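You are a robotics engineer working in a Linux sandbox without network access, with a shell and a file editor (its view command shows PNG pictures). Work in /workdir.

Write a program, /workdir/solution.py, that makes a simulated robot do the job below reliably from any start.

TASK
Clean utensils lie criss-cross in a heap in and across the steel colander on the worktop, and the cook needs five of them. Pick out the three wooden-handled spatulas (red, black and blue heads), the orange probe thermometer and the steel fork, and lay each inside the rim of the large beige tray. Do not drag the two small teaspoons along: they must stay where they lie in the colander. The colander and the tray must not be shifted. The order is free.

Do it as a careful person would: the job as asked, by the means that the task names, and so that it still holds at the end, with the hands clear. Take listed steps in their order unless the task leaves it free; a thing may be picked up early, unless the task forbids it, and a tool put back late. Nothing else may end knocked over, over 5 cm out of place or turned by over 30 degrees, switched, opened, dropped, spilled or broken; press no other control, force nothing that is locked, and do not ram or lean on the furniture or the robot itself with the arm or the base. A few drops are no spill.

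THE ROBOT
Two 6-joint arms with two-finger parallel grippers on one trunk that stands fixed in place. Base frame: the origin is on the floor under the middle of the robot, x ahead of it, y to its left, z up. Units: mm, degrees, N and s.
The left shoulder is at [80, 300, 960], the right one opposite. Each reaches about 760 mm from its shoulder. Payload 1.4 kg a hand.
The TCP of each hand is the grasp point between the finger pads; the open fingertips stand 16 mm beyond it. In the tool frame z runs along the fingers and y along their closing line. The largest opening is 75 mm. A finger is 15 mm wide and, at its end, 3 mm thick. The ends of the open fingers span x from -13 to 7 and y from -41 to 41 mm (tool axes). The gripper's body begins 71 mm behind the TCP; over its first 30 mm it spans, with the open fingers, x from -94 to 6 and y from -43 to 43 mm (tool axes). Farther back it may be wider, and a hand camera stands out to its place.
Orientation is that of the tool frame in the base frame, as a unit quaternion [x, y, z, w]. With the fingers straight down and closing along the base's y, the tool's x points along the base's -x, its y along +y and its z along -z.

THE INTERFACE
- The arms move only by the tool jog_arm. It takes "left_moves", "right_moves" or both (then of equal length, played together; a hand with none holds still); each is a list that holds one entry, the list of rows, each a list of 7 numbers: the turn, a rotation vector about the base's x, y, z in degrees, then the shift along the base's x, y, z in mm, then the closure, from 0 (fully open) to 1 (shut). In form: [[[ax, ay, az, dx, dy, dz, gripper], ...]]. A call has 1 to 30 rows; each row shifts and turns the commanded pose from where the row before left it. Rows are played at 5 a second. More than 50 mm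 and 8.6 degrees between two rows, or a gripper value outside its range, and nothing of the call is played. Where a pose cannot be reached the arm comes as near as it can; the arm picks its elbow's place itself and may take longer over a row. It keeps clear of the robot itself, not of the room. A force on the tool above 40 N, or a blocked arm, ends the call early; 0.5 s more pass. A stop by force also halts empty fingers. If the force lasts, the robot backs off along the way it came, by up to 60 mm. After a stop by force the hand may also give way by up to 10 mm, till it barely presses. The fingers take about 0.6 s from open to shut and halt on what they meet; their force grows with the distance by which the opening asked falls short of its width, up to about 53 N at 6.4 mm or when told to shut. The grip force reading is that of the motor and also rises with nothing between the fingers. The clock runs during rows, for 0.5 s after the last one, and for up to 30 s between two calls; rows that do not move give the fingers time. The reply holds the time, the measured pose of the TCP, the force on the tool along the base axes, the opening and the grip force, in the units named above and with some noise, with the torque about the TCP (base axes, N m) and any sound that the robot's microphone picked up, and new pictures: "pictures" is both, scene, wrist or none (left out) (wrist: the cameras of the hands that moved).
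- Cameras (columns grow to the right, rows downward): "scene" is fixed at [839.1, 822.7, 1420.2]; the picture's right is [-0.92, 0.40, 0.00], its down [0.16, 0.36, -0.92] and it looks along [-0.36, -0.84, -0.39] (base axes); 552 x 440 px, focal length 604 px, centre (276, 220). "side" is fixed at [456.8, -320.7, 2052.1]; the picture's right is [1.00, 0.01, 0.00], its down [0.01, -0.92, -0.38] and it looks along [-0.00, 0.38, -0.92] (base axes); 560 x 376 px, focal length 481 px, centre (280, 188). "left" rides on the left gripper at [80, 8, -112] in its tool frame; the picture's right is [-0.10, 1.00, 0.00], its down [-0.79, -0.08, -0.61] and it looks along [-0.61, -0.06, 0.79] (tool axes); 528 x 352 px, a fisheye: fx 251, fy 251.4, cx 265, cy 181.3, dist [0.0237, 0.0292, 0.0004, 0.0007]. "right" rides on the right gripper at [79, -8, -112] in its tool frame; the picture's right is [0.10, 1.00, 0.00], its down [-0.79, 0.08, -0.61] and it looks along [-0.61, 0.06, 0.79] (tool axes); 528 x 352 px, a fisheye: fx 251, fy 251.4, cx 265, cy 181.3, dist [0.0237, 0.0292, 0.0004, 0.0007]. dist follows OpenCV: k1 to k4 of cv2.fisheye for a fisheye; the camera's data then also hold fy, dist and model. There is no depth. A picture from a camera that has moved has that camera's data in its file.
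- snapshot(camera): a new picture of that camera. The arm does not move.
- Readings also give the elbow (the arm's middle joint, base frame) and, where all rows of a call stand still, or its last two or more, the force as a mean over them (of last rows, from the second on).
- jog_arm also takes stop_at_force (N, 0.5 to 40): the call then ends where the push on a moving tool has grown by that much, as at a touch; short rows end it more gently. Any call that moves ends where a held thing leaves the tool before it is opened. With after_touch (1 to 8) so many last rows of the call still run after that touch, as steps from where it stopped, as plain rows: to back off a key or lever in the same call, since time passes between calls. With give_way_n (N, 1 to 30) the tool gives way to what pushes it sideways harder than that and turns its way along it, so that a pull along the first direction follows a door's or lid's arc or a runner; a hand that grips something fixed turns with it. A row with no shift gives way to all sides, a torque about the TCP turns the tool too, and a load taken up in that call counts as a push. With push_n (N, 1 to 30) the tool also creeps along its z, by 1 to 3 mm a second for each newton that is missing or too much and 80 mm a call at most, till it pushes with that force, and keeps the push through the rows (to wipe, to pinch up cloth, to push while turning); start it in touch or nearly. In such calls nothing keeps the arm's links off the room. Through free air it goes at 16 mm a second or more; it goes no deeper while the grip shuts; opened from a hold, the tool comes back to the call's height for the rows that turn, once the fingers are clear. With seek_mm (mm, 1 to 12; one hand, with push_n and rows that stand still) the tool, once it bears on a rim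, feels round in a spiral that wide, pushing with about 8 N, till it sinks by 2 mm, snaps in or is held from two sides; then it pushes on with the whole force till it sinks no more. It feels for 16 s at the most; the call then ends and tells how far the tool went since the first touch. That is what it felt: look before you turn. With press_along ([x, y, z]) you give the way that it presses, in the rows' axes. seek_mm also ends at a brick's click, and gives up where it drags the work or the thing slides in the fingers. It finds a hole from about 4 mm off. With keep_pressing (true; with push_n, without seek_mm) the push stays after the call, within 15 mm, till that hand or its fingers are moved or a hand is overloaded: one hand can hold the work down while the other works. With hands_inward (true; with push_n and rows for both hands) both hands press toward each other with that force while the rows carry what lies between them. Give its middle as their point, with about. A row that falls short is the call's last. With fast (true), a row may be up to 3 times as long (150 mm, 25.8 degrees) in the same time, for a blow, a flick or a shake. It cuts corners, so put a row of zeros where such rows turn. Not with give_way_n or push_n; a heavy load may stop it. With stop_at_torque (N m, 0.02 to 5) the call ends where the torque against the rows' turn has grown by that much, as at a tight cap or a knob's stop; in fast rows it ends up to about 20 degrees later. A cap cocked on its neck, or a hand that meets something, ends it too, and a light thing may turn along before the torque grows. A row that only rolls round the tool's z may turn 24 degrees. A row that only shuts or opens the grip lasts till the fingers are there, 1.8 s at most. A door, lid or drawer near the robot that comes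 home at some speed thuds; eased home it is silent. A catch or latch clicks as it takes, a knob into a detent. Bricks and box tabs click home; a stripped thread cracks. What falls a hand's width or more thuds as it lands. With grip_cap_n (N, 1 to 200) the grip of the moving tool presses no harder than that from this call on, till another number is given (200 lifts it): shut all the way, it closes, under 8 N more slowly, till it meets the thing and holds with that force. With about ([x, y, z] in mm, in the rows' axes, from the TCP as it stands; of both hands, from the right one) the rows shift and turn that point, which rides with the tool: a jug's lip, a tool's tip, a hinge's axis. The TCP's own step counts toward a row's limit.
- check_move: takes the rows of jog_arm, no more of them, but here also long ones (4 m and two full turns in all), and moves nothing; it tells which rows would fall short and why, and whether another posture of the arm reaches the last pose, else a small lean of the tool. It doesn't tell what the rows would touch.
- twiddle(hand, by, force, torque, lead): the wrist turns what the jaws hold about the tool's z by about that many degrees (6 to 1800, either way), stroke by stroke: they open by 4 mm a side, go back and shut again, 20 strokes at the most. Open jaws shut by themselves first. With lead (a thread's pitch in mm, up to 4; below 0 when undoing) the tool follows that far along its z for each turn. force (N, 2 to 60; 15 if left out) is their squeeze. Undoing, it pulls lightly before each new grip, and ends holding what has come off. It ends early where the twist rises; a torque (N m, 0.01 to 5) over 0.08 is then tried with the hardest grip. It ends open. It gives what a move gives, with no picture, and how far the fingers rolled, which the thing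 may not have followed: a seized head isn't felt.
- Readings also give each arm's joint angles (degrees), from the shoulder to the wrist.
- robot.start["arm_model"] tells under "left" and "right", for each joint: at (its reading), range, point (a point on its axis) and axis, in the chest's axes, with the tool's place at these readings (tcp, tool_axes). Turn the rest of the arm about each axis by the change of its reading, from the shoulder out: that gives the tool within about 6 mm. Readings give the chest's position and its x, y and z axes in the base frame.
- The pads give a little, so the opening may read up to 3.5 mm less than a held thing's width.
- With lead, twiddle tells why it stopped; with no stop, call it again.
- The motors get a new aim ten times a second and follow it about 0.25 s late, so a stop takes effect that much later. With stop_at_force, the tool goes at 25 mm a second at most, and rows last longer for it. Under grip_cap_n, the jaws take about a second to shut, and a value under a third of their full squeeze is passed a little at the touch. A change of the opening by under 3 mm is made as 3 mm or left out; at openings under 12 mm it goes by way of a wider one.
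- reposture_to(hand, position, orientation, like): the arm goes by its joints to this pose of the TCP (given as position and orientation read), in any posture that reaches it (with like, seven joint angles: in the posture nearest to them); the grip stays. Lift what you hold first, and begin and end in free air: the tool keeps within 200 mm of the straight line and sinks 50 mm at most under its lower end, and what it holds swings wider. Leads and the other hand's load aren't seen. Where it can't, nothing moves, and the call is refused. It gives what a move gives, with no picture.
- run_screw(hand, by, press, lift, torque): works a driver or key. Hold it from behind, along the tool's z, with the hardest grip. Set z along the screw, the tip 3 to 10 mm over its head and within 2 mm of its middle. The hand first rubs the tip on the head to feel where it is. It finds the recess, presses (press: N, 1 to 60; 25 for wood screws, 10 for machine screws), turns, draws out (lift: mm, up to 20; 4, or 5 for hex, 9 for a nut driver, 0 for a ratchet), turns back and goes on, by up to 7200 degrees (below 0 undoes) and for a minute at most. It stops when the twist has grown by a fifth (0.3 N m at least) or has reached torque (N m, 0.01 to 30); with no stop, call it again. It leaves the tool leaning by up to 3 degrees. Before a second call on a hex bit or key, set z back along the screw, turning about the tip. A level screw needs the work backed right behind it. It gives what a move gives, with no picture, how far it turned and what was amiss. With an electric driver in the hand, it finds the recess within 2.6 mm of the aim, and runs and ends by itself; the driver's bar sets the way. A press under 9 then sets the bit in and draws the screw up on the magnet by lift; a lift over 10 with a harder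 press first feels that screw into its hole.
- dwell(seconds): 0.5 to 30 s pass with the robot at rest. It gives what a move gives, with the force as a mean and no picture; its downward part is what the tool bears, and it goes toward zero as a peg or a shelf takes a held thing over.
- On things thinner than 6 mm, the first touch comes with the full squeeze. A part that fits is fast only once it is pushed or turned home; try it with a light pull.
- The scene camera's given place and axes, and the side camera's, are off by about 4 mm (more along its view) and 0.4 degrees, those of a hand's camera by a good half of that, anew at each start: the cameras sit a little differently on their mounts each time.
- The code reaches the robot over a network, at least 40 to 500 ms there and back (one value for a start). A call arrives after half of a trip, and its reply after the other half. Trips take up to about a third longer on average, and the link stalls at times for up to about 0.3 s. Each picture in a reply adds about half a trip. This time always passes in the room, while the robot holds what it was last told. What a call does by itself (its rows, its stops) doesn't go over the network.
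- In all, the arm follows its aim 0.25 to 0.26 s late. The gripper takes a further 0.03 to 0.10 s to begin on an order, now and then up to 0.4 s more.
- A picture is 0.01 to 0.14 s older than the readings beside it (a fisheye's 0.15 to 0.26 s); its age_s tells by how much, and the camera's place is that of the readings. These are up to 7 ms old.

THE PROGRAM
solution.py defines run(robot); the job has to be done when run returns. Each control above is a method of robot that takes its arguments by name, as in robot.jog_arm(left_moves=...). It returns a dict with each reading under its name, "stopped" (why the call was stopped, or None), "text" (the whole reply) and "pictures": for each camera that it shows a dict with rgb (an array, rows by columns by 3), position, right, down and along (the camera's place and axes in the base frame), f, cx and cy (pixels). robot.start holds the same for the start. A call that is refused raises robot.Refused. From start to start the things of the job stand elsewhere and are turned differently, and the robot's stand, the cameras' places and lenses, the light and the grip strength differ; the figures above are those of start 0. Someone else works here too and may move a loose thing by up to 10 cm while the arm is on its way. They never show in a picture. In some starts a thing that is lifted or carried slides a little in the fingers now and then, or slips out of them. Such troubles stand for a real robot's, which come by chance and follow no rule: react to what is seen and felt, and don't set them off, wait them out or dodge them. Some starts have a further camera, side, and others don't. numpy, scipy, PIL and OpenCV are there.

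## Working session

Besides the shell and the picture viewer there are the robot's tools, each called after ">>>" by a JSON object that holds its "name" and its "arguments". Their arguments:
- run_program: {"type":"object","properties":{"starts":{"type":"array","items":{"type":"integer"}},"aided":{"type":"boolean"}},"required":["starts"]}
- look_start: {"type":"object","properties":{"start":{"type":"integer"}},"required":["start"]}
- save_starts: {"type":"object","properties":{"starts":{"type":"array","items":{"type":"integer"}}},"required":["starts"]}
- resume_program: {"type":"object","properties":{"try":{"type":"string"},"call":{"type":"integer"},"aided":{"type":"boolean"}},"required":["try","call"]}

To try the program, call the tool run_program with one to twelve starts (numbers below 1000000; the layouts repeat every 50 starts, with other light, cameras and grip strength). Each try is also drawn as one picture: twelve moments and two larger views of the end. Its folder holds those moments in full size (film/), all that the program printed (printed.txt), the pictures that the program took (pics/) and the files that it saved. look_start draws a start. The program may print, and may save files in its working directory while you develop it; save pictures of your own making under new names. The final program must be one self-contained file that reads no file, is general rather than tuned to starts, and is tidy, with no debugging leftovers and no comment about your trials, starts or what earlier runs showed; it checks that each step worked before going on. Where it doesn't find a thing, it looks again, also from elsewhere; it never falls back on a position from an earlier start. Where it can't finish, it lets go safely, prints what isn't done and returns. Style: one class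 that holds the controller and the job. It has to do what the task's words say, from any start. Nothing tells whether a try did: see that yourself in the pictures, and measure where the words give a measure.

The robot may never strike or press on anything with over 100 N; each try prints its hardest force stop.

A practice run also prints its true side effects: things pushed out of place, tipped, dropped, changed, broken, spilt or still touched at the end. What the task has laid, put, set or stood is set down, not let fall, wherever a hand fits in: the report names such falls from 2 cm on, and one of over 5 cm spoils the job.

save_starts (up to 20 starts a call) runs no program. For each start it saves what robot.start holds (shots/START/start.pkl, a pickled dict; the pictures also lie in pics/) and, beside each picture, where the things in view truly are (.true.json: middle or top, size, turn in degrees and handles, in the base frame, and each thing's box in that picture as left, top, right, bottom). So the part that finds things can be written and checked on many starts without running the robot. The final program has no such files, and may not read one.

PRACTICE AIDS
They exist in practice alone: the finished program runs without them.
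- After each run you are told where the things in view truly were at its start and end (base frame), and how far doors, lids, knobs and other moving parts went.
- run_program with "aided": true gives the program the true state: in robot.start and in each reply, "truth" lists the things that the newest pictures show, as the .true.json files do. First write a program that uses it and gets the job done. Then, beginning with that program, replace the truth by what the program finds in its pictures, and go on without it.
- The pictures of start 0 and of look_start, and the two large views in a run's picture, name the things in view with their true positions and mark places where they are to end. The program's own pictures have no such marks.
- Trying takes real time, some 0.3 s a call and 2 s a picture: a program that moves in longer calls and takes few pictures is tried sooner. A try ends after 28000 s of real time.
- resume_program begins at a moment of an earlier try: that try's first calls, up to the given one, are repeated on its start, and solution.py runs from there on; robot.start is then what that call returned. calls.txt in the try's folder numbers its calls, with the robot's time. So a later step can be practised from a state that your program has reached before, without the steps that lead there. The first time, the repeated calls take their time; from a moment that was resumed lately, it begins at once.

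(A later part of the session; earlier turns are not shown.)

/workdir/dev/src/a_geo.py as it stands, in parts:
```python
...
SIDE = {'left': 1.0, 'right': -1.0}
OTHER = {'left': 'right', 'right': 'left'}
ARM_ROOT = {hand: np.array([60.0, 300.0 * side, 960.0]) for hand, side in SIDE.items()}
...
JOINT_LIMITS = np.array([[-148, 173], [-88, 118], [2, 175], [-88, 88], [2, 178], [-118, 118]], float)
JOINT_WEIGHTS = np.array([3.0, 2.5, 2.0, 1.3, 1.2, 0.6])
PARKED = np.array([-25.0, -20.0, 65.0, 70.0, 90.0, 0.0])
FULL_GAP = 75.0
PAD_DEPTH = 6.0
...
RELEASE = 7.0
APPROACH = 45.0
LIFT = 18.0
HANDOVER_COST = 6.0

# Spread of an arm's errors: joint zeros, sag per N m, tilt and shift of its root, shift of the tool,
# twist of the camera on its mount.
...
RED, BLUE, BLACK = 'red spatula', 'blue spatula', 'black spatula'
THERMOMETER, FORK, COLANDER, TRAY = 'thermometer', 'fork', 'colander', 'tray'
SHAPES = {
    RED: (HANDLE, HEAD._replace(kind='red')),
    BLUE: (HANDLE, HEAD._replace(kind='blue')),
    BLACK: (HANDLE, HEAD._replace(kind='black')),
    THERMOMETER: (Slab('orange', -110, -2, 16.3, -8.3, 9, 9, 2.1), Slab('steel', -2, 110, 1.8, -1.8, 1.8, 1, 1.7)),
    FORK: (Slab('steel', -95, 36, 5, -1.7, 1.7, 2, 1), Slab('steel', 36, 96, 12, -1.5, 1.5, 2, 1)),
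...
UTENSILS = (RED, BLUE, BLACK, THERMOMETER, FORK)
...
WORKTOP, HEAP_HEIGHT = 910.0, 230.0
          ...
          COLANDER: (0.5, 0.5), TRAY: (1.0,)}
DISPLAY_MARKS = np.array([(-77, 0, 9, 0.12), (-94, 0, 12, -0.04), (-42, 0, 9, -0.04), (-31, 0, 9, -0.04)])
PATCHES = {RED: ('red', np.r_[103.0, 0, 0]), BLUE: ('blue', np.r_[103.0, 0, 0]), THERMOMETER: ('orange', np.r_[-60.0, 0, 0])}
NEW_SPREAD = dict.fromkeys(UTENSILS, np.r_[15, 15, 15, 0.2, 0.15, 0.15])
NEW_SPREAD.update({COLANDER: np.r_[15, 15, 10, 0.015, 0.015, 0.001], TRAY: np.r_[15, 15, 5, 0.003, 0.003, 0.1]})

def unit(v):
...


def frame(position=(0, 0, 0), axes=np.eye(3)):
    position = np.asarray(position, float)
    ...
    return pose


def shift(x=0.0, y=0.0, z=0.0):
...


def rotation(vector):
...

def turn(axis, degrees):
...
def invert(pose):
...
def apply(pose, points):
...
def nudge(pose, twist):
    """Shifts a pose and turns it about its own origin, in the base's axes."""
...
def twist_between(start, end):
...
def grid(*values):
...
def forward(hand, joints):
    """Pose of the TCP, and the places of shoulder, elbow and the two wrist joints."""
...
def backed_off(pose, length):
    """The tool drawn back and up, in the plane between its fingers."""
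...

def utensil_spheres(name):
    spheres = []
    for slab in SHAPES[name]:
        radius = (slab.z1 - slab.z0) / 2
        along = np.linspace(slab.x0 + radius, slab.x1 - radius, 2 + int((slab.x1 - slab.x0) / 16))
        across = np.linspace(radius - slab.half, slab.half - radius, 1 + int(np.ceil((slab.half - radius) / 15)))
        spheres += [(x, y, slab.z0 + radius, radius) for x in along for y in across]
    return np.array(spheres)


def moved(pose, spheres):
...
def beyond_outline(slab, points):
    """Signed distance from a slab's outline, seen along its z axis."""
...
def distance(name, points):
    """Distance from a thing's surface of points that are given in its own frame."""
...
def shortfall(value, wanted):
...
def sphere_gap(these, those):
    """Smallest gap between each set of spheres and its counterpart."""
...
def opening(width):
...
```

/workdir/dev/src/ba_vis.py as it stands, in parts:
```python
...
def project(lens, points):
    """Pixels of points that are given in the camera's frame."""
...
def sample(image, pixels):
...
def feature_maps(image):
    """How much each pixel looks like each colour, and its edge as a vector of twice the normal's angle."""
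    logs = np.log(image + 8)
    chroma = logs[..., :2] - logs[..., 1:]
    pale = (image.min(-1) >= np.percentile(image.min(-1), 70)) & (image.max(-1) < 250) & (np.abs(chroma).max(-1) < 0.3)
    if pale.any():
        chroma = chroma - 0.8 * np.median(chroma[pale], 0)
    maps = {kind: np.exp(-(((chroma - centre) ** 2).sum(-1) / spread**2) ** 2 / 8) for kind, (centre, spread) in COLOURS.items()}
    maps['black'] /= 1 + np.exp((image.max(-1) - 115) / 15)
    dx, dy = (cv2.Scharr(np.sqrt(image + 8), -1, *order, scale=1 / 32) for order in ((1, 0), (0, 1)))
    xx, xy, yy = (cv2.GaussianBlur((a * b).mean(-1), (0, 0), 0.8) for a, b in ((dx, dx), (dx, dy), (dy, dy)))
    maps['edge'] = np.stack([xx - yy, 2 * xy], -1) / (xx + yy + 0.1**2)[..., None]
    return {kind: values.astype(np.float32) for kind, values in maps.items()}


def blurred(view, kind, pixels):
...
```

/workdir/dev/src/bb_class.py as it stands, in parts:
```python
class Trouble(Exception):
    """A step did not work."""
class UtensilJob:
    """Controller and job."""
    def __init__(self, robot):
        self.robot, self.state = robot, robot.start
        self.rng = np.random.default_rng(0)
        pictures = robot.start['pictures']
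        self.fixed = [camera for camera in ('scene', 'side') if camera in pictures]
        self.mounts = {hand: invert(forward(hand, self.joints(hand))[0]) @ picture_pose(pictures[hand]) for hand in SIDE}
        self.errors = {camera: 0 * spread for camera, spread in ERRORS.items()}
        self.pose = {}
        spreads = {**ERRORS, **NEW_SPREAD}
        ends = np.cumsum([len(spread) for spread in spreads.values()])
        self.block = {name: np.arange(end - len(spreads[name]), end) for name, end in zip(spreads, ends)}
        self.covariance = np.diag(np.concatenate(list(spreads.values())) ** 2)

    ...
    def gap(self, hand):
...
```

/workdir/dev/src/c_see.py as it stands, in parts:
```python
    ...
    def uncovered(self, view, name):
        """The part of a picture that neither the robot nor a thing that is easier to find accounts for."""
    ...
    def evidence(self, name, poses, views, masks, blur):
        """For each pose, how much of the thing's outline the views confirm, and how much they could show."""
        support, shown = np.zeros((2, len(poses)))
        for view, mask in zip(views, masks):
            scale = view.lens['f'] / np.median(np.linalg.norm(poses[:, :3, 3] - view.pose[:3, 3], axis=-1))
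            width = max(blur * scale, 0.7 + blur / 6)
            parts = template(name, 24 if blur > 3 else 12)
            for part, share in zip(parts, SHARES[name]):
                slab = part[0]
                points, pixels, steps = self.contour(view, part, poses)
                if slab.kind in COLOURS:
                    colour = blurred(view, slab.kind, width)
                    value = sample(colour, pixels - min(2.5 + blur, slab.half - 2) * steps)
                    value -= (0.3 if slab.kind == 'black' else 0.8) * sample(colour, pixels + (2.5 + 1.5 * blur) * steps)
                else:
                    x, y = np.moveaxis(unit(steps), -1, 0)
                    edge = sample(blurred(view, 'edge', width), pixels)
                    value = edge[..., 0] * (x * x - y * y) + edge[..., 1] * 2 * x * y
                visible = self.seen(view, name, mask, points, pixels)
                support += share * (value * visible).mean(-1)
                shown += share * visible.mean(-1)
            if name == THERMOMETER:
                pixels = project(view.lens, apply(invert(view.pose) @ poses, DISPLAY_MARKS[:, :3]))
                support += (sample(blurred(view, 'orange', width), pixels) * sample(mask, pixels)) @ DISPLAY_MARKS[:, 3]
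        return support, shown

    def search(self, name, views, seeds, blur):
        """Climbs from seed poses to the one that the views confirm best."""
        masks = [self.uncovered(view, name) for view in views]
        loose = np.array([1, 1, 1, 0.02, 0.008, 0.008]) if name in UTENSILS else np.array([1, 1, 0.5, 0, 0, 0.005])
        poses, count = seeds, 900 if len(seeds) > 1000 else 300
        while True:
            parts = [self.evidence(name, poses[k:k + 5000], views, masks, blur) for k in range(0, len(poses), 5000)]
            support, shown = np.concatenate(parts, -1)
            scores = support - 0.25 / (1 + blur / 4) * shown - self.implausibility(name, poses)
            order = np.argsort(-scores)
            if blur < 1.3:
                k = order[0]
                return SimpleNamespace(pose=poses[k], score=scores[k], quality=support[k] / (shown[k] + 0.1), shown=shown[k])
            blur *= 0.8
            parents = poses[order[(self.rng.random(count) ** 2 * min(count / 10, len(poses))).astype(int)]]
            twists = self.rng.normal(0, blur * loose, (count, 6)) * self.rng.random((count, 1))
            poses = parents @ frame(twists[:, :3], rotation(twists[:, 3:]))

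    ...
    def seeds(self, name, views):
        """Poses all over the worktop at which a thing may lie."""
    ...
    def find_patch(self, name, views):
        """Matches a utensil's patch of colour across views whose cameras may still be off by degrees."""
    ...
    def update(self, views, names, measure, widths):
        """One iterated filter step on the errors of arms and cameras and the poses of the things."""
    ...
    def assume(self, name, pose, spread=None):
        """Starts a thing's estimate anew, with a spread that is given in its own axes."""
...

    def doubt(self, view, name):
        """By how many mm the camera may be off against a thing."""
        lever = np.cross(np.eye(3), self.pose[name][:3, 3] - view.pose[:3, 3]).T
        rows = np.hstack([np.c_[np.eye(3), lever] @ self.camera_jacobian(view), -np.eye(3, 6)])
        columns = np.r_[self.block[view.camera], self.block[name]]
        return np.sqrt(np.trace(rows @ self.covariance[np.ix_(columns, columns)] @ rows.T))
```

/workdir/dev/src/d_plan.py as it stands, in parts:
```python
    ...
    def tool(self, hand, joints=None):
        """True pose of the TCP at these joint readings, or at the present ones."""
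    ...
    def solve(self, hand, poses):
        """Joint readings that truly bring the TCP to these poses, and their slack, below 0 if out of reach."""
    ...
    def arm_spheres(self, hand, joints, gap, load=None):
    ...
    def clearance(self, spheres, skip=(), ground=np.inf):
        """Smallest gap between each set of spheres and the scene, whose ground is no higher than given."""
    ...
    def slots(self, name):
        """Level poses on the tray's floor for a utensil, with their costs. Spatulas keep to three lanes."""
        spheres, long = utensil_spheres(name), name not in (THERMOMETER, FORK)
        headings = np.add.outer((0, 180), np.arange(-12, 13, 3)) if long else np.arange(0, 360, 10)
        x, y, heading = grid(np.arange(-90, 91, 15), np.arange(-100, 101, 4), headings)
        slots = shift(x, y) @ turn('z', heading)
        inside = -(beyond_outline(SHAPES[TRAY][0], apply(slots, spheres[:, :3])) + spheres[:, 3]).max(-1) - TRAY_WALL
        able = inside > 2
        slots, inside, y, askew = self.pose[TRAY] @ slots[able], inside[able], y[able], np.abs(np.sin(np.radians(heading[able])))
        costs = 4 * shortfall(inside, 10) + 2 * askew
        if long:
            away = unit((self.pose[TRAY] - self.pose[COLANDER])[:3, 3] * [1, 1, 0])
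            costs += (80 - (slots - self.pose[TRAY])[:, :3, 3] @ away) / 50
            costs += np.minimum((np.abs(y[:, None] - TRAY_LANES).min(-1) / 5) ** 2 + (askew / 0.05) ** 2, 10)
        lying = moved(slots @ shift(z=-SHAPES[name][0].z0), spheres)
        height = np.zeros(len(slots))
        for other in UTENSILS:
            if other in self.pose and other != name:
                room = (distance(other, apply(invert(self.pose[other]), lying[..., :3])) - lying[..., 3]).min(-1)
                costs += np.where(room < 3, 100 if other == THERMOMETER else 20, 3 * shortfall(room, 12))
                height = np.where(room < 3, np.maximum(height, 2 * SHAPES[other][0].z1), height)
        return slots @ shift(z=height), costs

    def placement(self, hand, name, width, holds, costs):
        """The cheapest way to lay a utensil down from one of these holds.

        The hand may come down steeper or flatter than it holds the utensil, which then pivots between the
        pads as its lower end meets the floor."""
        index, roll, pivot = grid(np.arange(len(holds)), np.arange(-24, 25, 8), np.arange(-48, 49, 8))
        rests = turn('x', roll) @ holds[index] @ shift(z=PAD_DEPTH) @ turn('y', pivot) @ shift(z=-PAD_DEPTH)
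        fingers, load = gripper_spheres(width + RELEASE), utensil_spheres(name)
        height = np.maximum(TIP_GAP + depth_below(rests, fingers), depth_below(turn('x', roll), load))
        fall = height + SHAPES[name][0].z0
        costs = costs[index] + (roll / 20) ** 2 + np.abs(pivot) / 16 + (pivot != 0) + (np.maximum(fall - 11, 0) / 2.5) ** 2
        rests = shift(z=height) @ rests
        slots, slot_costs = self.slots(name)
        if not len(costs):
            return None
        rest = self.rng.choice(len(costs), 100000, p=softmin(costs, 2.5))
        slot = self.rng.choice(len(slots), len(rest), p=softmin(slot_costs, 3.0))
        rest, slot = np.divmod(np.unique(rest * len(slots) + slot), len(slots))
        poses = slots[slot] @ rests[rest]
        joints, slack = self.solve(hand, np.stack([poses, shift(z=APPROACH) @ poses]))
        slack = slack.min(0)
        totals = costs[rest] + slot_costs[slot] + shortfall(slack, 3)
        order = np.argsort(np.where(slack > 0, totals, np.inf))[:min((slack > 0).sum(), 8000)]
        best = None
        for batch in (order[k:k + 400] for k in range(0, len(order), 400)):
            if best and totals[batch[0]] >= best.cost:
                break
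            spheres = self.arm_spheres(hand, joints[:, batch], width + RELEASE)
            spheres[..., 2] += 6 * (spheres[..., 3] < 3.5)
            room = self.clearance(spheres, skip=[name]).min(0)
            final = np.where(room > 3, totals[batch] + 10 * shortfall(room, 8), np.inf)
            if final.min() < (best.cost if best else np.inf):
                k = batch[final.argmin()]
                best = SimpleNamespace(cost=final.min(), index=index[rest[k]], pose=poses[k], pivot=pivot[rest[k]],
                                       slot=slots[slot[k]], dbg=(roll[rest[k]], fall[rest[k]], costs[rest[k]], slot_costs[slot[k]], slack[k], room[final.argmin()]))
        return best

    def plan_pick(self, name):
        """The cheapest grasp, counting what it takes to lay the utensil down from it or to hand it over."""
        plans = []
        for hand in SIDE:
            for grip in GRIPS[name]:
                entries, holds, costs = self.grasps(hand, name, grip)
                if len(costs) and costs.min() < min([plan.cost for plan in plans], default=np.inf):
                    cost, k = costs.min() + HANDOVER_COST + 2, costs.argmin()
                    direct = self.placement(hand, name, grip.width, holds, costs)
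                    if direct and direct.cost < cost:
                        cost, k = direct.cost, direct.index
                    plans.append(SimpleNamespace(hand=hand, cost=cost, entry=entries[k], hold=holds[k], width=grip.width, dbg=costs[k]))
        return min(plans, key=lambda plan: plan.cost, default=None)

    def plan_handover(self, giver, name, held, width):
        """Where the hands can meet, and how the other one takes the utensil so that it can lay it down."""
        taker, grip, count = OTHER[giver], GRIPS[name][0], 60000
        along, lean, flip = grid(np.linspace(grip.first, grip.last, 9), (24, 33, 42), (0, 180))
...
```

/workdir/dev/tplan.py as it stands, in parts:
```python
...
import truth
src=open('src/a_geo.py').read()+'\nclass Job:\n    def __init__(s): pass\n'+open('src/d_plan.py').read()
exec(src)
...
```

```bash
cd /workdir/dev
python - <<'E'
p='src/a_geo.py'; s=open(p).read()
s=s.replace('''DISPLAY_MARKS = np.array([(-77, 0, 9, 0.12), (-94, 0, 12, -0.04), (-42, 0, 9, -0.04), (-31, 0, 9, -0.04)])
''','''# Spots (x, y, z, weight) that speak for or against a pose: the thermometer's display, the tray's floor.
MARKS = {THERMOMETER: ('orange', np.array([(-77, 0, 9, 0.15), (-94, 0, 12, -0.05), (-42, 0, 9, -0.05), (-31, 0, 9, -0.05)])),
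         TRAY: ('busy', np.array([(x, y, 0, -0.05) for x in range(-120, 121, 60) for y in (-75, -25, 25, 75)]))}
# The share of an outline that a picture confirms by chance.
CHANCE = {RED: 0.25, BLUE: 0.25, BLACK: 0.3, THERMOMETER: 0.25, FORK: 0.3, COLANDER: 0.3, TRAY: 0.3}
''')
s=s.replace("NEW_SPREAD.update(","HELD_SPREAD = np.r_[8, 2, 3, 0.15, 0.08, 0.06]\nNEW_SPREAD.update(")
s=s.replace("def utensil_spheres(name):\n    spheres = []\n    for slab in SHAPES[name]:","def utensil_spheres(name, slabs=2):\n    spheres = []\n    for slab in SHAPES[name][:slabs]:")
s=s.replace("HANDOVER_COST = 6.0\n","HANDOVER_COST = 6.0\nMARGIN = 25.0\n")
s+='''

def release_gap(width):
    return min(max(width + RELEASE, 14), FULL_GAP)


def pivoted(degrees):
    """The change of a hold when the utensil turns between the pads."""
    return shift(z=PAD_DEPTH) @ turn('y', degrees) @ shift(z=-PAD_DEPTH)


def separation(name, one, other):
    """How far apart two poses of a thing are, at its worst end."""
    ends = np.array([(-120.0, 0, 0), (120, 0, 0)]) * (name != COLANDER)
    return np.linalg.norm(apply(one, ends) - apply(other, ends), axis=-1).max(-1)
'''
open(p,'w').write(s)

p='src/ba_vis.py'; s=open(p).read()
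s=s.replace('''    return {kind: values.astype''','''    maps['busy'] = np.maximum(np.linalg.norm(maps['edge'], axis=-1), image.max(-1) < 70)
    return {kind: values.astype''')
open(p,'w').write(s)

p='src/c_see.py'; s=open(p).read()
s=s.replace('''            if name == THERMOMETER:
                pixels = project(view.lens, apply(invert(view.pose) @ poses, DISPLAY_MARKS[:, :3]))
                support += (sample(blurred(view, 'orange', width), pixels) * sample(mask, pixels)) @ DISPLAY_MARKS[:, 3]
''','''            if name in MARKS:
                kind, marks = MARKS[name]
                points = apply(poses, marks[:, :3]).astype(np.float32)
                pixels = project(view.lens, apply(invert(view.pose).astype(np.float32), points))
                support += (sample(blurred(view, kind, width), pixels) * self.seen(view, name, mask, points, pixels)) @ marks[:, 3]
''')
s=s.replace("support - 0.25 / (1 + blur / 4) * shown","support - CHANCE[name] / (0.7 + blur / 4) * shown")
s=s[:s.index("    def doubt(self")]
s+='''    def loosen(self, names, millimetres):
        for name in names:
            self.covariance[self.block[name], self.block[name]] += (NEW_SPREAD[name] / 15 * millimetres) ** 2

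    def look(self, cameras):
        """Takes pictures once the arms stand still."""
        self.state = self.robot.dwell(seconds=0.5)
        return [self.make_view(camera, self.robot.snapshot(camera=camera)['pictures'][camera]) for camera in cameras]

    def register(self, views):
        """Ties views from arms that aren't calibrated yet to one another by the utensils' patches of colour."""
        for name in PATCHES:
            pose = self.find_patch(name, views)
            if pose is not None:
                self.assume(name, pose, np.r_[60, 60, 60, 0.01, 0.01, 0.01])
        self.update(views, list(self.pose), self.measure_patch, (100, 100, 30, 10, 3, 3))
        places = {name: apply(pose, PATCHES[name][1][None])[0] for name, pose in self.pose.items()}
        self.pose = {}
        return places

    def judge(self, name, views, pose):
        support, shown = self.evidence(name, pose[None], views, [self.uncovered(view, name) for view in views], 1.2)
        return SimpleNamespace(pose=pose, score=support[0] - CHANCE[name] * shown[0], quality=support[0] / (shown[0] + 0.1), shown=shown[0])

    def locate(self, name, views, expected):
        """Checks a thing against the views and looks for it elsewhere if they don't confirm it."""
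        old = self.judge(name, views, expected) if expected is not None else None
        if old and (old.quality > CHANCE[name] + 0.25 or old.shown < 0.4):
            return old.shown >= 0.4
        found = []
        if old:
            twists = self.rng.normal(0, NEW_SPREAD[name], (1500, 6)) * self.rng.random((1500, 1))
            found.append(self.search(name, views, expected @ frame(twists[:, :3], rotation(twists[:, 3:])), 5))
        if not old or found[0].quality < CHANCE[name] + 0.25:
            found.append(self.search(name, views, self.seeds(name, views), 8))
        new = max(found, key=lambda result: result.score)
        if new.quality > CHANCE[name] + 0.15 and new.shown > 0.5 and (not old or new.score > old.score + 0.12 * old.shown):
            self.assume(name, new.pose)
            return True
        if old and old.quality < CHANCE[name] - 0.1 and old.shown > 1 and name in UTENSILS:
            del self.pose[name]
        return bool(old and old.quality > CHANCE[name])

    def digest(self, views, wanted=()):
        """Brings the estimates of all known things, and of the wanted ones, up to date; gives those seen."""
        self.loosen([name for name in self.pose if name in UTENSILS], 0.7)
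        self.loosen([name for name in self.pose if name not in UTENSILS], 0.3)
        if self.held:
            self.assume(self.held.name, self.tool(self.held.hand) @ invert(self.held.hold), HELD_SPREAD)
        saved = self.errors, self.pose, self.covariance
        self.update(views, list(self.pose), self.measure, (4, 3, 2.2, 1.6, 1.2))
        expected = self.pose
        self.errors, self.pose, self.covariance = saved
        seen = [name for name in SHAPES if (name in expected or name in wanted) and self.locate(name, views, expected.get(name))]
        self.update(views, seen, self.measure, (4, 3, 2.2, 1.6, 1.2, 1, 1))
        if self.held and self.held.name in seen:
            self.held.hold = invert(self.pose[self.held.name]) @ self.tool(self.held.hand)
        return seen
'''
open(p,'w').write(s)

p='src/bb_class.py'; s=open(p).read()
s=s.replace("        self.pose = {}\n","        self.pose, self.held = {}, None\n        self.closure = {hand: 1 - self.gap(hand) / FULL_GAP for hand in SIDE}\n")
open(p,'w').write(s)

p='src/d_plan.py'; s=open(p).read()
s=s.replace("holds[index] @ shift(z=PAD_DEPTH) @ turn('y', pivot) @ shift(z=-PAD_DEPTH)","holds[index] @ pivoted(pivot)")
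s=s.replace("width + RELEASE","release_gap(width)")
s=s.replace('''        joints, slack = self.solve(hand, np.stack([poses, shift(z=APPROACH) @ poses]))
        slack = slack.min(0)
        totals = costs[rest] + slot_costs[slot] + shortfall(slack, 3)
''','''        hovers = shift(z=HOVER) @ poses @ frame(swing[rest])
        joints, slack = self.solve(hand, np.stack([poses, hovers, backed_off(poses, APPROACH)]))
        slack = slack.min(0)
        totals = costs[rest] + slot_costs[slot] + shortfall(slack, 3)
        if self.held:
            totals += np.linalg.norm((joints[1] - self.joints(hand)) * JOINT_WEIGHTS, axis=-1).clip(0, 100) / 40
''')
s=s.replace('''        rests = shift(z=height) @ rests
''','''        rests = shift(z=height) @ rests
        tips = np.array([(SHAPES[name][0].x0, 0, 0), (SHAPES[name][1].x1, 0, 0)])
        swings = apply(invert(holds[index] @ pivoted(pivot)), tips) - apply(invert(holds[index]), tips)
        end = (swings @ rests[:, 2, :3, None])[..., 0].argmax(-1)
        swing = swings[np.arange(len(end)), end]
''')
s=s.replace("spheres = self.arm_spheres(hand, joints[:, batch], release_gap(width))","spheres = self.arm_spheres(hand, joints[:2, batch], release_gap(width))")
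s=s.replace('''pose=poses[k], pivot=pivot[rest[k]],
''','''pose=poses[k], hover=hovers[k], pivot=pivot[rest[k]],
                                       tip=tips[end[rest[k]]],
''')
s=s.replace('''        lying = moved(slots @ shift(z=-SHAPES[name][0].z0), spheres)
''','''            costs += 4 * ((np.abs(y) < 40) & (slots[:, 0, 0] < 0))
        lying = moved(slots @ shift(z=-SHAPES[name][0].z0), utensil_spheres(name, 1 if name == THERMOMETER else 2))
''')
s=s.replace("x, y, heading = grid(np.arange(-90, 91, 15), np.arange(-100, 101, 4), headings)","x, y, heading = grid(np.arange(-84, 85, 14), np.arange(-100, 101, 4), headings)")
s=s.replace('''                    cost, k = costs.min() + HANDOVER_COST + 2, costs.argmin()
                    direct = self.placement(hand, name, grip.width, holds, costs)
                    if direct and direct.cost < cost:
                        cost, k = direct.cost, direct.index
''','''                    direct = self.placement(hand, name, grip.width, holds, costs)
                    cost, k = (direct.cost, direct.index) if direct else (100 + costs.min(), costs.argmin())
                    for j in np.r_[costs.argmin(), self.rng.choice(len(costs), 4)]:
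                        if costs[j] + HANDOVER_COST < min([cost] + [plan.cost for plan in plans]):
                            swap = self.plan_handover(hand, name, holds[j], grip.width)
                            if swap and costs[j] + swap.cost < cost:
                                cost, k = costs[j] + swap.cost, j
                                break
''')
s+='''
    def room(self, hand, joints):
        """Clearance of an arm and its load at these joint readings, also from the other arm."""
        holding = self.held and self.held.hand == hand
        load = moved(invert(self.held.hold), utensil_spheres(self.held.name)) if holding else None
        spheres = self.arm_spheres(hand, joints, self.gap(hand), load)
        room = self.clearance(spheres, skip=[self.held.name] if holding else ())
        other = self.arm_spheres(OTHER[hand], self.joints(OTHER[hand]), self.gap(OTHER[hand]))
        return np.minimum(room, sphere_gap(spheres.astype(np.float32), other[other[:, 3] > 8].astype(np.float32)))

    def route(self, hand, goal):
        """Joint readings at the corners of a clear way to the goal."""
        ends = np.stack([self.joints(hand), goal])
        first, last = self.room(hand, ends)
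        blend = np.maximum(1 - np.abs(np.linspace(0, 3, 31)[:, None] - np.arange(4)), 0)
        paths = np.linspace(*ends, 4)[None]
        for spread in (20, 20, 12, 12, 6, 6, 0):
            joints = blend @ paths
            way = np.cumsum(np.linalg.norm(np.diff(joints, axis=1, prepend=joints[:, :1]) * JOINT_WEIGHTS * 3, axis=-1), -1)
            need = np.minimum(MARGIN, np.minimum(first + 0.2 * way, last + 0.2 * (way[:, -1:] - way)))
            room = self.room(hand, joints)
            lack = np.maximum(need - room, 0)
            order = np.argsort(way[:, -1] / 30 + lack.sum(-1) + 3 * lack.max(-1))
            if lack[order[0]].max() < 2 and (len(paths) == 1 or spread < 20) or not spread:
                break
            paths = paths[np.r_[order[0], self.rng.choice(order[:6], 59)]]
            noise = self.rng.normal(0, spread, (59, 2, 6)) * self.rng.random((59, 1, 1)) + self.rng.normal(0, spread / 2, (59, 1, 6))
            paths[1:, 1:3] += noise / JOINT_WEIGHTS
            paths[1:, 1:3] = np.clip(paths[1:, 1:3], JOINT_LIMITS[:, 0] + [4, 4, 28, 4, 4, 4], JOINT_LIMITS[:, 1] - 4)
        if room[order[0]].min() < min(first - 1, last - 1, 8):
            raise Trouble('no clear way for the %s arm' % hand)
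        return paths[order[0], 1:]

    def vantage(self, hand, target, reach, before=()):
        """Joint readings at which the hand's camera looks down on a point, from another side than before."""
        low, high = JOINT_LIMITS[:, 0] + [70, 40, 28, 5, 10, 5], JOINT_LIMITS[:, 1] - [90, 20, 30, 5, 10, 5]
        tries = self.rng.uniform(low, high, (40000, 6))
        for spread in (8, 4, 0):
            cameras = self.tool(hand, tries) @ self.mounts[hand]
            sight, local = target - cameras[:, :3, 3], apply(invert(cameras), target[None])[:, 0]
            across, down = np.degrees(np.arctan2(local[:, :2], local[:, 2:])).T
            costs = ((across / 15) ** 2 + ((down + 20) / 6) ** 2 + (np.log(np.linalg.norm(sight, axis=-1) / reach) / 0.2) ** 2
                     + 12 * (1 + unit(sight)[:, 2]) + np.linalg.norm((tries - self.joints(hand)) * JOINT_WEIGHTS, axis=-1) / 150)
            for view in before:
                costs += 4 * np.exp(((unit(sight) @ unit(target - view.pose[:3, 3])) - 1) / 0.08)
            best = np.argsort(costs)[:400]
            wrists = forward(hand, tries[best])[0][:, :3, 3]
            costs = costs[best] + np.maximum(MARGIN + 10 - self.room(hand, tries[best]), 0) + np.maximum(220 - wrists[:, 0], 0)
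            best = tries[best[np.argsort(costs)[:20]]]
            tries = np.clip(self.rng.normal(best, spread / JOINT_WEIGHTS, (200, 20, 6)).reshape(-1, 6), low, high)
        return best[0]
'''
open(p,'w').write(s)
p='src/a_geo.py'; s=open(p).read()
s=s.replace("LIFT = 18.0\n","LIFT = 18.0\nHOVER = 35.0\n")
open(p,'w').write(s)
E
cat > src/e_move.py <<'E'

    # Moving.

    def jog(self, hand, steps, **options):
        rows = [[*map(float, step), float(self.closure[hand])] for step in steps]
        for k in range(0, len(rows), 30):
            self.state = self.robot.jog_arm(**{hand + '_moves': [rows[k:k + 30]]}, **options)
            if self.state['stopped']:
                raise Trouble('the %s arm was stopped: %s' % (hand, self.state['stopped']))

    def set_gap(self, hand, gap):
        self.closure[hand] = 1 - gap / FULL_GAP
        self.jog(hand, np.zeros((3, 6)))

    def follow(self, hand, corners, pace):
        """Moves from the present joint readings through these, by at most pace mm a row."""
        corners = np.vstack([self.joints(hand), corners])
        joints = np.vstack([np.linspace(a, b, 60) for a, b in zip(corners, corners[1:])])
        poses = forward(hand, joints)[0]
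        steps = twist_between(poses[:-1], poses[1:])
        sizes = np.maximum(np.linalg.norm(steps[:, :3], axis=-1), 220 * np.linalg.norm(steps[:, 3:], axis=-1))
        way = np.r_[0, np.cumsum(sizes + 1e-9)]
        marks = np.linspace(0, way[-1], 2 + int(way[-1] / pace))
        poses = forward(hand, np.stack([np.interp(marks, way, angles) for angles in joints.T], -1))[0]
        self.jog(hand, twist_between(poses[:-1], poses[1:]) * np.r_[1, 1, 1, np.degrees([1, 1, 1])][[0, 1, 2, 3, 4, 5]])

    def travel(self, hand, goal):
        for _ in range(3):
            if np.abs(goal - self.joints(hand)).max() < 2.5:
                return
            self.follow(hand, self.route(hand, goal), 26)

    def glide(self, hand, pose, pace=8):
        """Moves the TCP straight to a true pose."""
        start = self.tool(hand)
        joints, slack = self.solve(hand, nudge(start, np.linspace(0, 1, 5)[1:, None] * twist_between(start, pose)))
        if slack[-1] < -3:
            raise Trouble('a pose is out of reach of the %s arm' % hand)
        self.follow(hand, joints, pace)

    def settle(self, hand, pose, tolerance=1.2, tries=4):
        """Glides to a pose and takes up what the soft joints leave over."""
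        for _ in range(tries):
            miss = twist_between(self.tool(hand), pose)
            if np.linalg.norm(miss * [1, 1, 1, 60, 60, 60]) < tolerance:
                return
            self.glide(hand, pose)
E
python - <<'E'
p='/workdir/dev/src/e_move.py'; s=open(p).read()
s=s.replace("        self.jog(hand, twist_between(poses[:-1], poses[1:]) * np.r_[1, 1, 1, np.degrees([1, 1, 1])][[0, 1, 2, 3, 4, 5]])\n","        steps = twist_between(poses[:-1], poses[1:])\n        self.jog(hand, np.c_[np.degrees(steps[:, 3:]), steps[:, :3]])\n")
open(p,'w').write(s)
E
cat > src/f_job.py <<'E'

    # The job.

    def park(self, hand):
        self.travel(hand, PARKED)

    def view_from(self, hand, target, reach, before=()):
        self.park(OTHER[hand])
        self.travel(hand, self.vantage(hand, target, reach, before))
        return self.look([hand])

    def nearest_hand(self, point):
        return min(SIDE, key=lambda hand: np.linalg.norm(point - ARM_ROOT[hand]))

    def raise_arms(self):
        """Draws both hands up and back from where they start."""
        for hand in SIDE:
            pose = self.tool(hand)
            joints = self.solve(hand, shift(z=max(WORKTOP + 125 - pose[2, 3], 0)) @ pose)[0]
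            joints[3] = min(joints[3], PARKED[3])
            self.follow(hand, [np.r_[joints[0], PARKED[1:]] if pose[2, 3] > WORKTOP + 100 else joints], 26)
            self.follow(hand, [np.r_[joints[0], PARKED[1:]], PARKED], 26)

    def survey(self):
        """Calibrates both arms on the heap and finds the things."""
        views, heap = self.look(self.fixed), None
        saved = self.errors, self.covariance
        for x, y in ((560, 120), (560, -120), (480, 380), (480, -380), (680, 0)):
            spot = np.array([x, y, WORKTOP + 100]) if heap is None else heap
            for hand in SIDE:
                views += self.view_from(hand, spot, 380, views[len(self.fixed):])
                self.errors, self.covariance = saved[0], saved[1].copy()
                places = self.register(views)
                spot = heap = np.mean(list(places.values()), 0) if len(places) > 1 else heap
                spot = np.array([x, -y, WORKTOP + 100]) if heap is None else heap
            if heap is not None and len(views) >= len(self.fixed) + 4:
                self.digest(views, [RED, BLUE, BLACK, COLANDER, TRAY])
                if COLANDER in self.pose and TRAY in self.pose:
                    return
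                self.pose = {}
        raise Trouble('the colander and the tray were not found')

    def inspect(self, target, hand=None, count=1, wanted=UTENSILS[:4], reach=300):
        hand, views = hand or self.nearest_hand(target), []
        for _ in range(count):
            views += self.view_from(hand, target, reach, views)
        return self.digest(views + self.look(self.fixed), wanted)

    def in_tray(self, name):
        if name not in self.pose:
            return False
        spheres = moved(invert(self.pose[TRAY]) @ self.pose[name], utensil_spheres(name))
        return (beyond_outline(SHAPES[TRAY][0], spheres) + spheres[:, 3]).max() < -6 and spheres[:, 2].max() < 45

    def burden(self, name):
        """How many utensils lie over this one."""
        rising = moved(shift(z=np.arange(8, 100, 4)) @ self.pose[name], utensil_spheres(name))
        return sum((distance(other, apply(invert(self.pose[other]), rising[..., :3])) < 0).any()
                   for other in UTENSILS if other != name and other in self.pose)

    def take(self, name, plan):
        """Closes a hand on a utensil, with two looks on the way in."""
        hand, planned = plan.hand, self.pose[name]
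        self.set_gap(hand, opening(plan.width))
        self.travel(hand, self.solve(hand, backed_off(planned @ plan.entry, APPROACH))[0])
        for way, cameras in ((APPROACH, [hand] + self.fixed), (APPROACH / 2.2, [hand])):
            self.settle(hand, backed_off(self.pose[name] @ plan.entry, way), 2)
            self.digest(self.look(cameras))
            if name not in self.pose or separation(name, self.pose[name], planned) > 15:
                raise Trouble('the %s is not where it was' % name)
        self.settle(hand, backed_off(self.pose[name] @ plan.entry, APPROACH / 2.6))
        self.settle(hand, self.pose[name] @ plan.entry, tries=3)
        self.set_gap(hand, 0)
        if self.gap(hand) < 0.3 * plan.width - 0.5:
            raise Trouble('the fingers missed the %s' % name)

    def pick(self, name):
        plan = self.plan_pick(name)
        if plan is None:
            raise Trouble('no grasp reaches the %s' % name)
        self.park(OTHER[plan.hand])
        self.take(name, plan)
        self.held = SimpleNamespace(hand=plan.hand, name=name, hold=plan.hold, width=plan.width)
        self.glide(plan.hand, shift(z=LIFT) @ self.tool(plan.hand), 5)
        self.loosen([other for other in UTENSILS if other in self.pose and not self.in_tray(other)], 4)
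        self.check_hold()

    def check_hold(self):
        self.digest(self.look([self.held.hand] + self.fixed))

    def let_go(self, hand, width):
        self.set_gap(hand, release_gap(width))
        self.glide(hand, backed_off(self.tool(hand), APPROACH))

    def hand_over(self, plan):
        giver = self.held
        self.travel(giver.hand, plan.meeting)
        self.check_hold()
        self.take(giver.name, plan)
        self.held = SimpleNamespace(hand=plan.hand, name=giver.name, hold=plan.hold, width=plan.width)
        self.let_go(giver.hand, giver.width + 9)
        self.park(giver.hand)
        self.check_hold()

    def lay(self, place):
        """Lowers the held utensil till its lower end meets the floor, swings it down about that end, and lets go."""
        held = self.held
        tips = apply(invert(held.hold @ pivoted(np.linspace(0, place.pivot, 2 + abs(place.pivot) // 8))), place.tip[None])[:, 0]
        poses = place.pose @ frame(tips[-1] - tips)
        self.settle(held.hand, shift(z=14) @ poses[0], 2)
        if place.pivot:
            self.follow(held.hand, self.solve(held.hand, shift(z=8) @ poses)[0], 8)
            self.settle(held.hand, shift(z=8) @ place.pose, 2, 2)
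        self.settle(held.hand, place.pose, 1.5, 2)
        self.held = None
        self.assume(held.name, place.slot @ shift(z=-SHAPES[held.name][0].z0), np.r_[6, 4, 2, 0.05, 0.02, 0.04])
        self.let_go(held.hand, held.width)

    def deliver(self):
        """Brings the held utensil over the tray, by way of the other hand if that is better, and lays it down."""
        swaps, looked = 0, False
        for _ in range(8):
            held = self.held
            place = self.placement(held.hand, held.name, held.width, held.hold[None], np.zeros(1))
            if swaps < 2 and (place is None or place.cost > HANDOVER_COST + 3):
                swap = self.plan_handover(held.hand, held.name, held.hold, held.width)
                if swap and (place is None or swap.cost < place.cost - 2 * looked):
                    self.hand_over(swap)
                    swaps, looked = swaps + 1, False
                    continue
            if place is None:
                continue
            hover = self.solve(held.hand, place.hover)[0]
            near = looked and np.abs((hover - self.joints(held.hand)) * JOINT_WEIGHTS).max() < 20
            self.travel(held.hand, hover)
            if near:
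                return self.lay(place)
            self.check_hold()
            looked = True
        raise Trouble('no way to lay down the %s' % held.name)

    def work(self):
        self.raise_arms()
        self.survey()
        self.inspect(self.pose[TRAY][:3, 3])
        for _ in range(8):
            left = [name for name in UTENSILS if not self.in_tray(name)]
            if not left:
                return
            if {RED, BLUE, BLACK} & set(left):
                self.inspect(self.pose[COLANDER][:3, 3])
            else:
                self.inspect(self.pose[COLANDER][:3, 3] - [0, 0, 40], count=3, wanted=UTENSILS, reach=230)
            name = min((name for name in left if name in self.pose), key=lambda name: (self.burden(name), -self.pose[name][2, 3]))
            self.pick(name)
            self.deliver()
            self.inspect(self.pose[TRAY][:3, 3])
E
cat > devtail.py <<'E'


import pickle, time, traceback
_N={'silicone spatula':RED,'turner':BLACK,'dough scraper':BLUE,'probe thermometer':THERMOMETER,'fork':FORK,'colander':COLANDER,'serving tray':TRAY}
np.set_printoptions(precision=1,suppress=True,linewidth=220)
def _hd(h):
    z=h[:3,2]; return 'u%.0f lean%.0f roll%.0f skew%.0f off%s'%(h[0,3]+PAD_DEPTH*z[0],np.degrees(np.arcsin(z[0])),np.degrees(np.arcsin(h[2,1])),np.degrees(np.arcsin(h[0,1])),(h[:3,3]+PAD_DEPTH*z)[1:])
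class Dev(UtensilJob):
    def __init__(s,robot):
        s.f=open('log.txt','w'); s.rec=[]; s.t0=time.time(); s.truth={}; s.ncall=0
        outer=s
        class R:
            start=robot.start
            def __getattr__(r,k):
                if k=='Refused': return robot.Refused
                def call(**a):
                    x=getattr(robot,k)(**a); outer.ncall+=1
                    for t in x.get('truth') or []: outer.truth[_N.get(t['name'],t['name'])]=t
                    return x
                return call
        super().__init__(R())
    def L(s,*a): print('[%d %.0f]'%(s.ncall,time.time()-s.t0),*a,file=s.f,flush=True)
    def jog(s,hand,steps,**o):
        try: super().jog(hand,steps,**o)
        finally:
            t=s.state['text']; F=np.array(s.state[hand+'_contact_force'])
            if s.state['stopped'] or 'short' in t or 'sound' in t or np.linalg.norm(F)>17: s.L('  JOG',hand,s.state['stopped'],F,[l for l in t.split('\n') if not l.startswith(('left_','right_','chest','time'))][:4])
    def set_gap(s,hand,gap):
        super().set_gap(hand,gap); s.L('  gap',hand,gap,'->',s.gap(hand),s.state[hand+'_gripper_force'])
    def settle(s,hand,pose,*a,**k):
        n=s.ncall; super().settle(hand,pose,*a,**k); m=twist_between(s.tool(hand),pose); s.L('  settle',s.ncall-n,m[:3],np.degrees(m[3:]),'F',s.state[hand+'_contact_force'])
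    def locate(s,name,views,expected):
        old=s.judge(name,views,expected) if expected is not None else None; before=s.pose.get(name)
        if name==FORK and FORK in s.truth and expected is None and USE_TRUTH:
            t=s.truth[FORK]; s.assume(FORK,frame(np.array(t['centre'])+s.pose[COLANDER][:3,3]-[0,0,62]-s.truth[COLANDER]['centre'])@turn('z',t['yaw'])@turn('y',-t['tilt']),np.r_[1,1,1,.02,.01,.01]); return False
        if name==FORK and USE_TRUTH: s.txt+=' fork%.2f/%.1f'%(old.quality,old.shown); return False
        r=super().locate(name,views,expected); now=s.pose.get(name)
        s.txt+=' %s%s%s%s'%(name[:3],'%.2f/%.1f'%(old.quality,old.shown) if old else '','' if now is before else ('LOST' if now is None else '>NEW%.2f(%s)'%(s.judge(name,views,now).quality,'' if before is None else round(separation(name,now,before)))),'' if r else '?')
        return r
    def digest(s,views,wanted=()):
        s.txt=''; rec=dict(call=s.ncall,views=[(v.camera,v.lens,v.state) for v in views],wanted=wanted,errors=s.errors,pose=dict(s.pose),cov=s.covariance.copy(),held=s.held and dict(vars(s.held)),state=s.nopic(),truth=dict(s.truth))
        r=super().digest(views,wanted); rec.update(after=dict(s.pose),poses=[v.pose for v in views]); s.rec.append(rec)
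        s.L('D%d'%(len(s.rec)-1),''.join(v.camera[0] for v in views),s.txt,'| '+_hd(s.held.hold) if s.held else '')
        return r
    def nopic(s): return {k:v for k,v in s.state.items() if k not in('pictures','text','truth')}
    def make_view(s,c,p):
        v=super().make_view(c,p); v.state=s.nopic(); return v
    def take(s,name,plan):
        s.L('TAKE',name,plan.hand,'w',plan.width,'cost %.1f'%plan.cost,_hd(plan.entry)); super().take(name,plan)
    def lay(s,p):
        sl=invert(s.pose[TRAY])@p.slot; s.L('LAY cost %.1f piv %d'%(p.cost,p.pivot),np.array(p.dbg),sl[:3,3],'%.0f'%np.degrees(np.arctan2(sl[1,0],sl[0,0]))); super().lay(p)
def run(robot):
    j=Dev(robot)
    try: j.work()
    except Exception: j.L(traceback.format_exc()); print(traceback.format_exc()[-300:])
    j.L('END',{n:(p[:3,3].round(),j.in_tray(n) if n in UTENSILS else '') for n,p in j.pose.items()})
    pickle.dump((robot.start,j.rec),open('log.pkl','wb'))
E
cat > mk.sh <<'E'
#!/bin/sh
cd /workdir/dev; (cat src/*.py; echo; echo "USE_TRUTH=${1:-False}"; cat devtail.py) > ../solution.py; python -c "import ast;ast.parse(open('../solution.py').read())"; wc -l ../solution.py
E
chmod +x mk.sh; ./mk.sh True; python - <<'E'
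import sys; sys.path.insert(0,'/workdir/dev')
from lib import *
for s in (0,3,8,19,22,6):
    st,o=truth.start(s); j=UtensilJob(SimpleNamespace(start=st))
    for h in SIDE:
        pose=j.tool(h); q=j.solve(h,shift(z=max(WORKTOP+125-pose[2,3],0))@pose)[0]; q0=q.copy(); q[3]=min(q[3],PARKED[3])
        C=np.array([j.joints(h),np.r_[q[0],PARKED[1:]] if pose[2,3]>1010 else q,np.r_[q[0],PARKED[1:]],PARKED])
        print(s,h,j.joints(h),q0,[forward(h,a+(b-a)*t)[0][:3,3].round().astype(int).tolist() for a,b in zip(C,C[1:]) for t in(.3,.6,1)])
E
```

```text
1217 ../solution.py
0 left [-0.1  4.7 87.4 87.5 90.1 -0.3] [-0.1   4.77 86.97 87.86 90.1  -0.3 ] [[335, 301, 1092], [345, 301, 1168], [320, 300, 1282], [320, 300, 1282], [320, 300, 1282], [320, 300, 1282], [317, 334, 1282], [311, 367, 1282], [295, 410, 1282]]
0 right [-36.2   1.5  90.9  88.1  89.9 -35.9] [-36.2    1.56  90.5   88.44  89.9  -35.9 ] [[264, -472, 1092], [279, -473, 1166], [270, -453, 1282], [270, -453, 1282], [270, -453, 1282], [270, -453, 1282], [278, -441, 1282], [286, -428, 1282], [295, -410, 1282]]
3 left [  0.2   7.6 117.9  54.5  89.6  -0.3] [ 0.2   4.88 86.92 88.2  89.6  -0.3 ] [[337, 298, 928], [362, 298, 972], [382, 298, 1033], [386, 298, 1108], [370, 299, 1184], [320, 299, 1282], [318, 333, 1282], [311, 367, 1282], [295, 410, 1282]]
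3 right [-15.5   7.3 119.1  53.5  89.7 -16.1] [-15.5    4.25  87.57  88.08  89.7  -16.1 ] [[324, -385, 925], [347, -391, 970], [366, -397, 1034], [370, -394, 1108], [357, -387, 1184], [310, -369, 1282], [306, -382, 1282], [302, -394, 1282], [295, -410, 1282]]
8 left [ 0.3 26.7 93.1 60.2 90.3 -0.2] [ 0.3  27.59 57.36 95.05 90.3  -0.2 ] [[439, 299, 927], [472, 299, 973], [503, 299, 1039], [467, 299, 1128], [413, 299, 1204], [320, 299, 1282], [318, 333, 1282], [311, 367, 1282], [295, 410, 1282]]
8 right [ -0.3   7.9 118.3  53.4  89.6  -0.2] [-0.3   4.94 86.79 87.87 89.6  -0.2 ] [[339, -300, 926], [363, -301, 970], [383, -301, 1034], [386, -301, 1108], [370, -301, 1185], [320, -301, 1282], [317, -335, 1282], [311, -368, 1282], [295, -410, 1282]]
19 left [ 0.2 52.2 50.8 76.6 90.3 -0.4] [  0.2   55.59  13.76 110.25  90.3   -0.4 ] [[548, 299, 921], [590, 299, 968], [629, 299, 1041], [561, 299, 1156], [465, 299, 1237], [320, 299, 1282], [318, 333, 1282], [311, 367, 1282], [295, 410, 1282]]
19 right [  0.1 -21.  111.   61.4  89.7  -0.2] [  0.1  -20.97 110.84  61.53  89.7   -0.2 ] [[330, -299, 1109], [336, -299, 1185], [320, -300, 1282], [320, -300, 1282], [320, -300, 1282], [320, -300, 1282], [318, -334, 1282], [311, -367, 1282], [295, -410, 1282]]
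22 left [-36.2   1.1  90.6  86.   90.5 -36.5] [-36.2   1.1  90.6  86.   90.5 -36.5] [[268, 477, 1095], [280, 476, 1169], [270, 453, 1282], [270, 453, 1282], [270, 453, 1282], [270, 453, 1282], [278, 441, 1282], [286, 428, 1282], [295, 410, 1282]]
22 right [-36.2   1.4  90.8  87.6  90.5 -35.8] [-36.2    1.43  90.6   87.77  90.5  -35.8 ] [[264, -474, 1093], [279, -474, 1167], [270, -453, 1282], [270, -453, 1282], [270, -453, 1282], [270, -453, 1282], [278, -441, 1282], [286, -428, 1282], [295, -410, 1282]]
6 left [-15.4   7.7 119.7  52.6  89.7 -15.9] [-15.4    4.27  87.57  88.16  89.7  -15.9 ] [[324, 384, 922], [348, 391, 969], [367, 396, 1034], [371, 394, 1108], [357, 387, 1184], [310, 369, 1282], [307, 381, 1282], [302, 394, 1282], [295, 410, 1282]]
6 right [ -0.3   8.  118.4  53.4  89.6  -0.4] [-0.3   4.96 86.8  88.04 89.6  -0.4 ] [[339, -301, 925], [363, -301, 970], [383, -301, 1033], [386, -301, 1108], [370, -301, 1184], [320, -301, 1282], [317, -335, 1282], [311, -368, 1282], [295, -410, 1282]]
```

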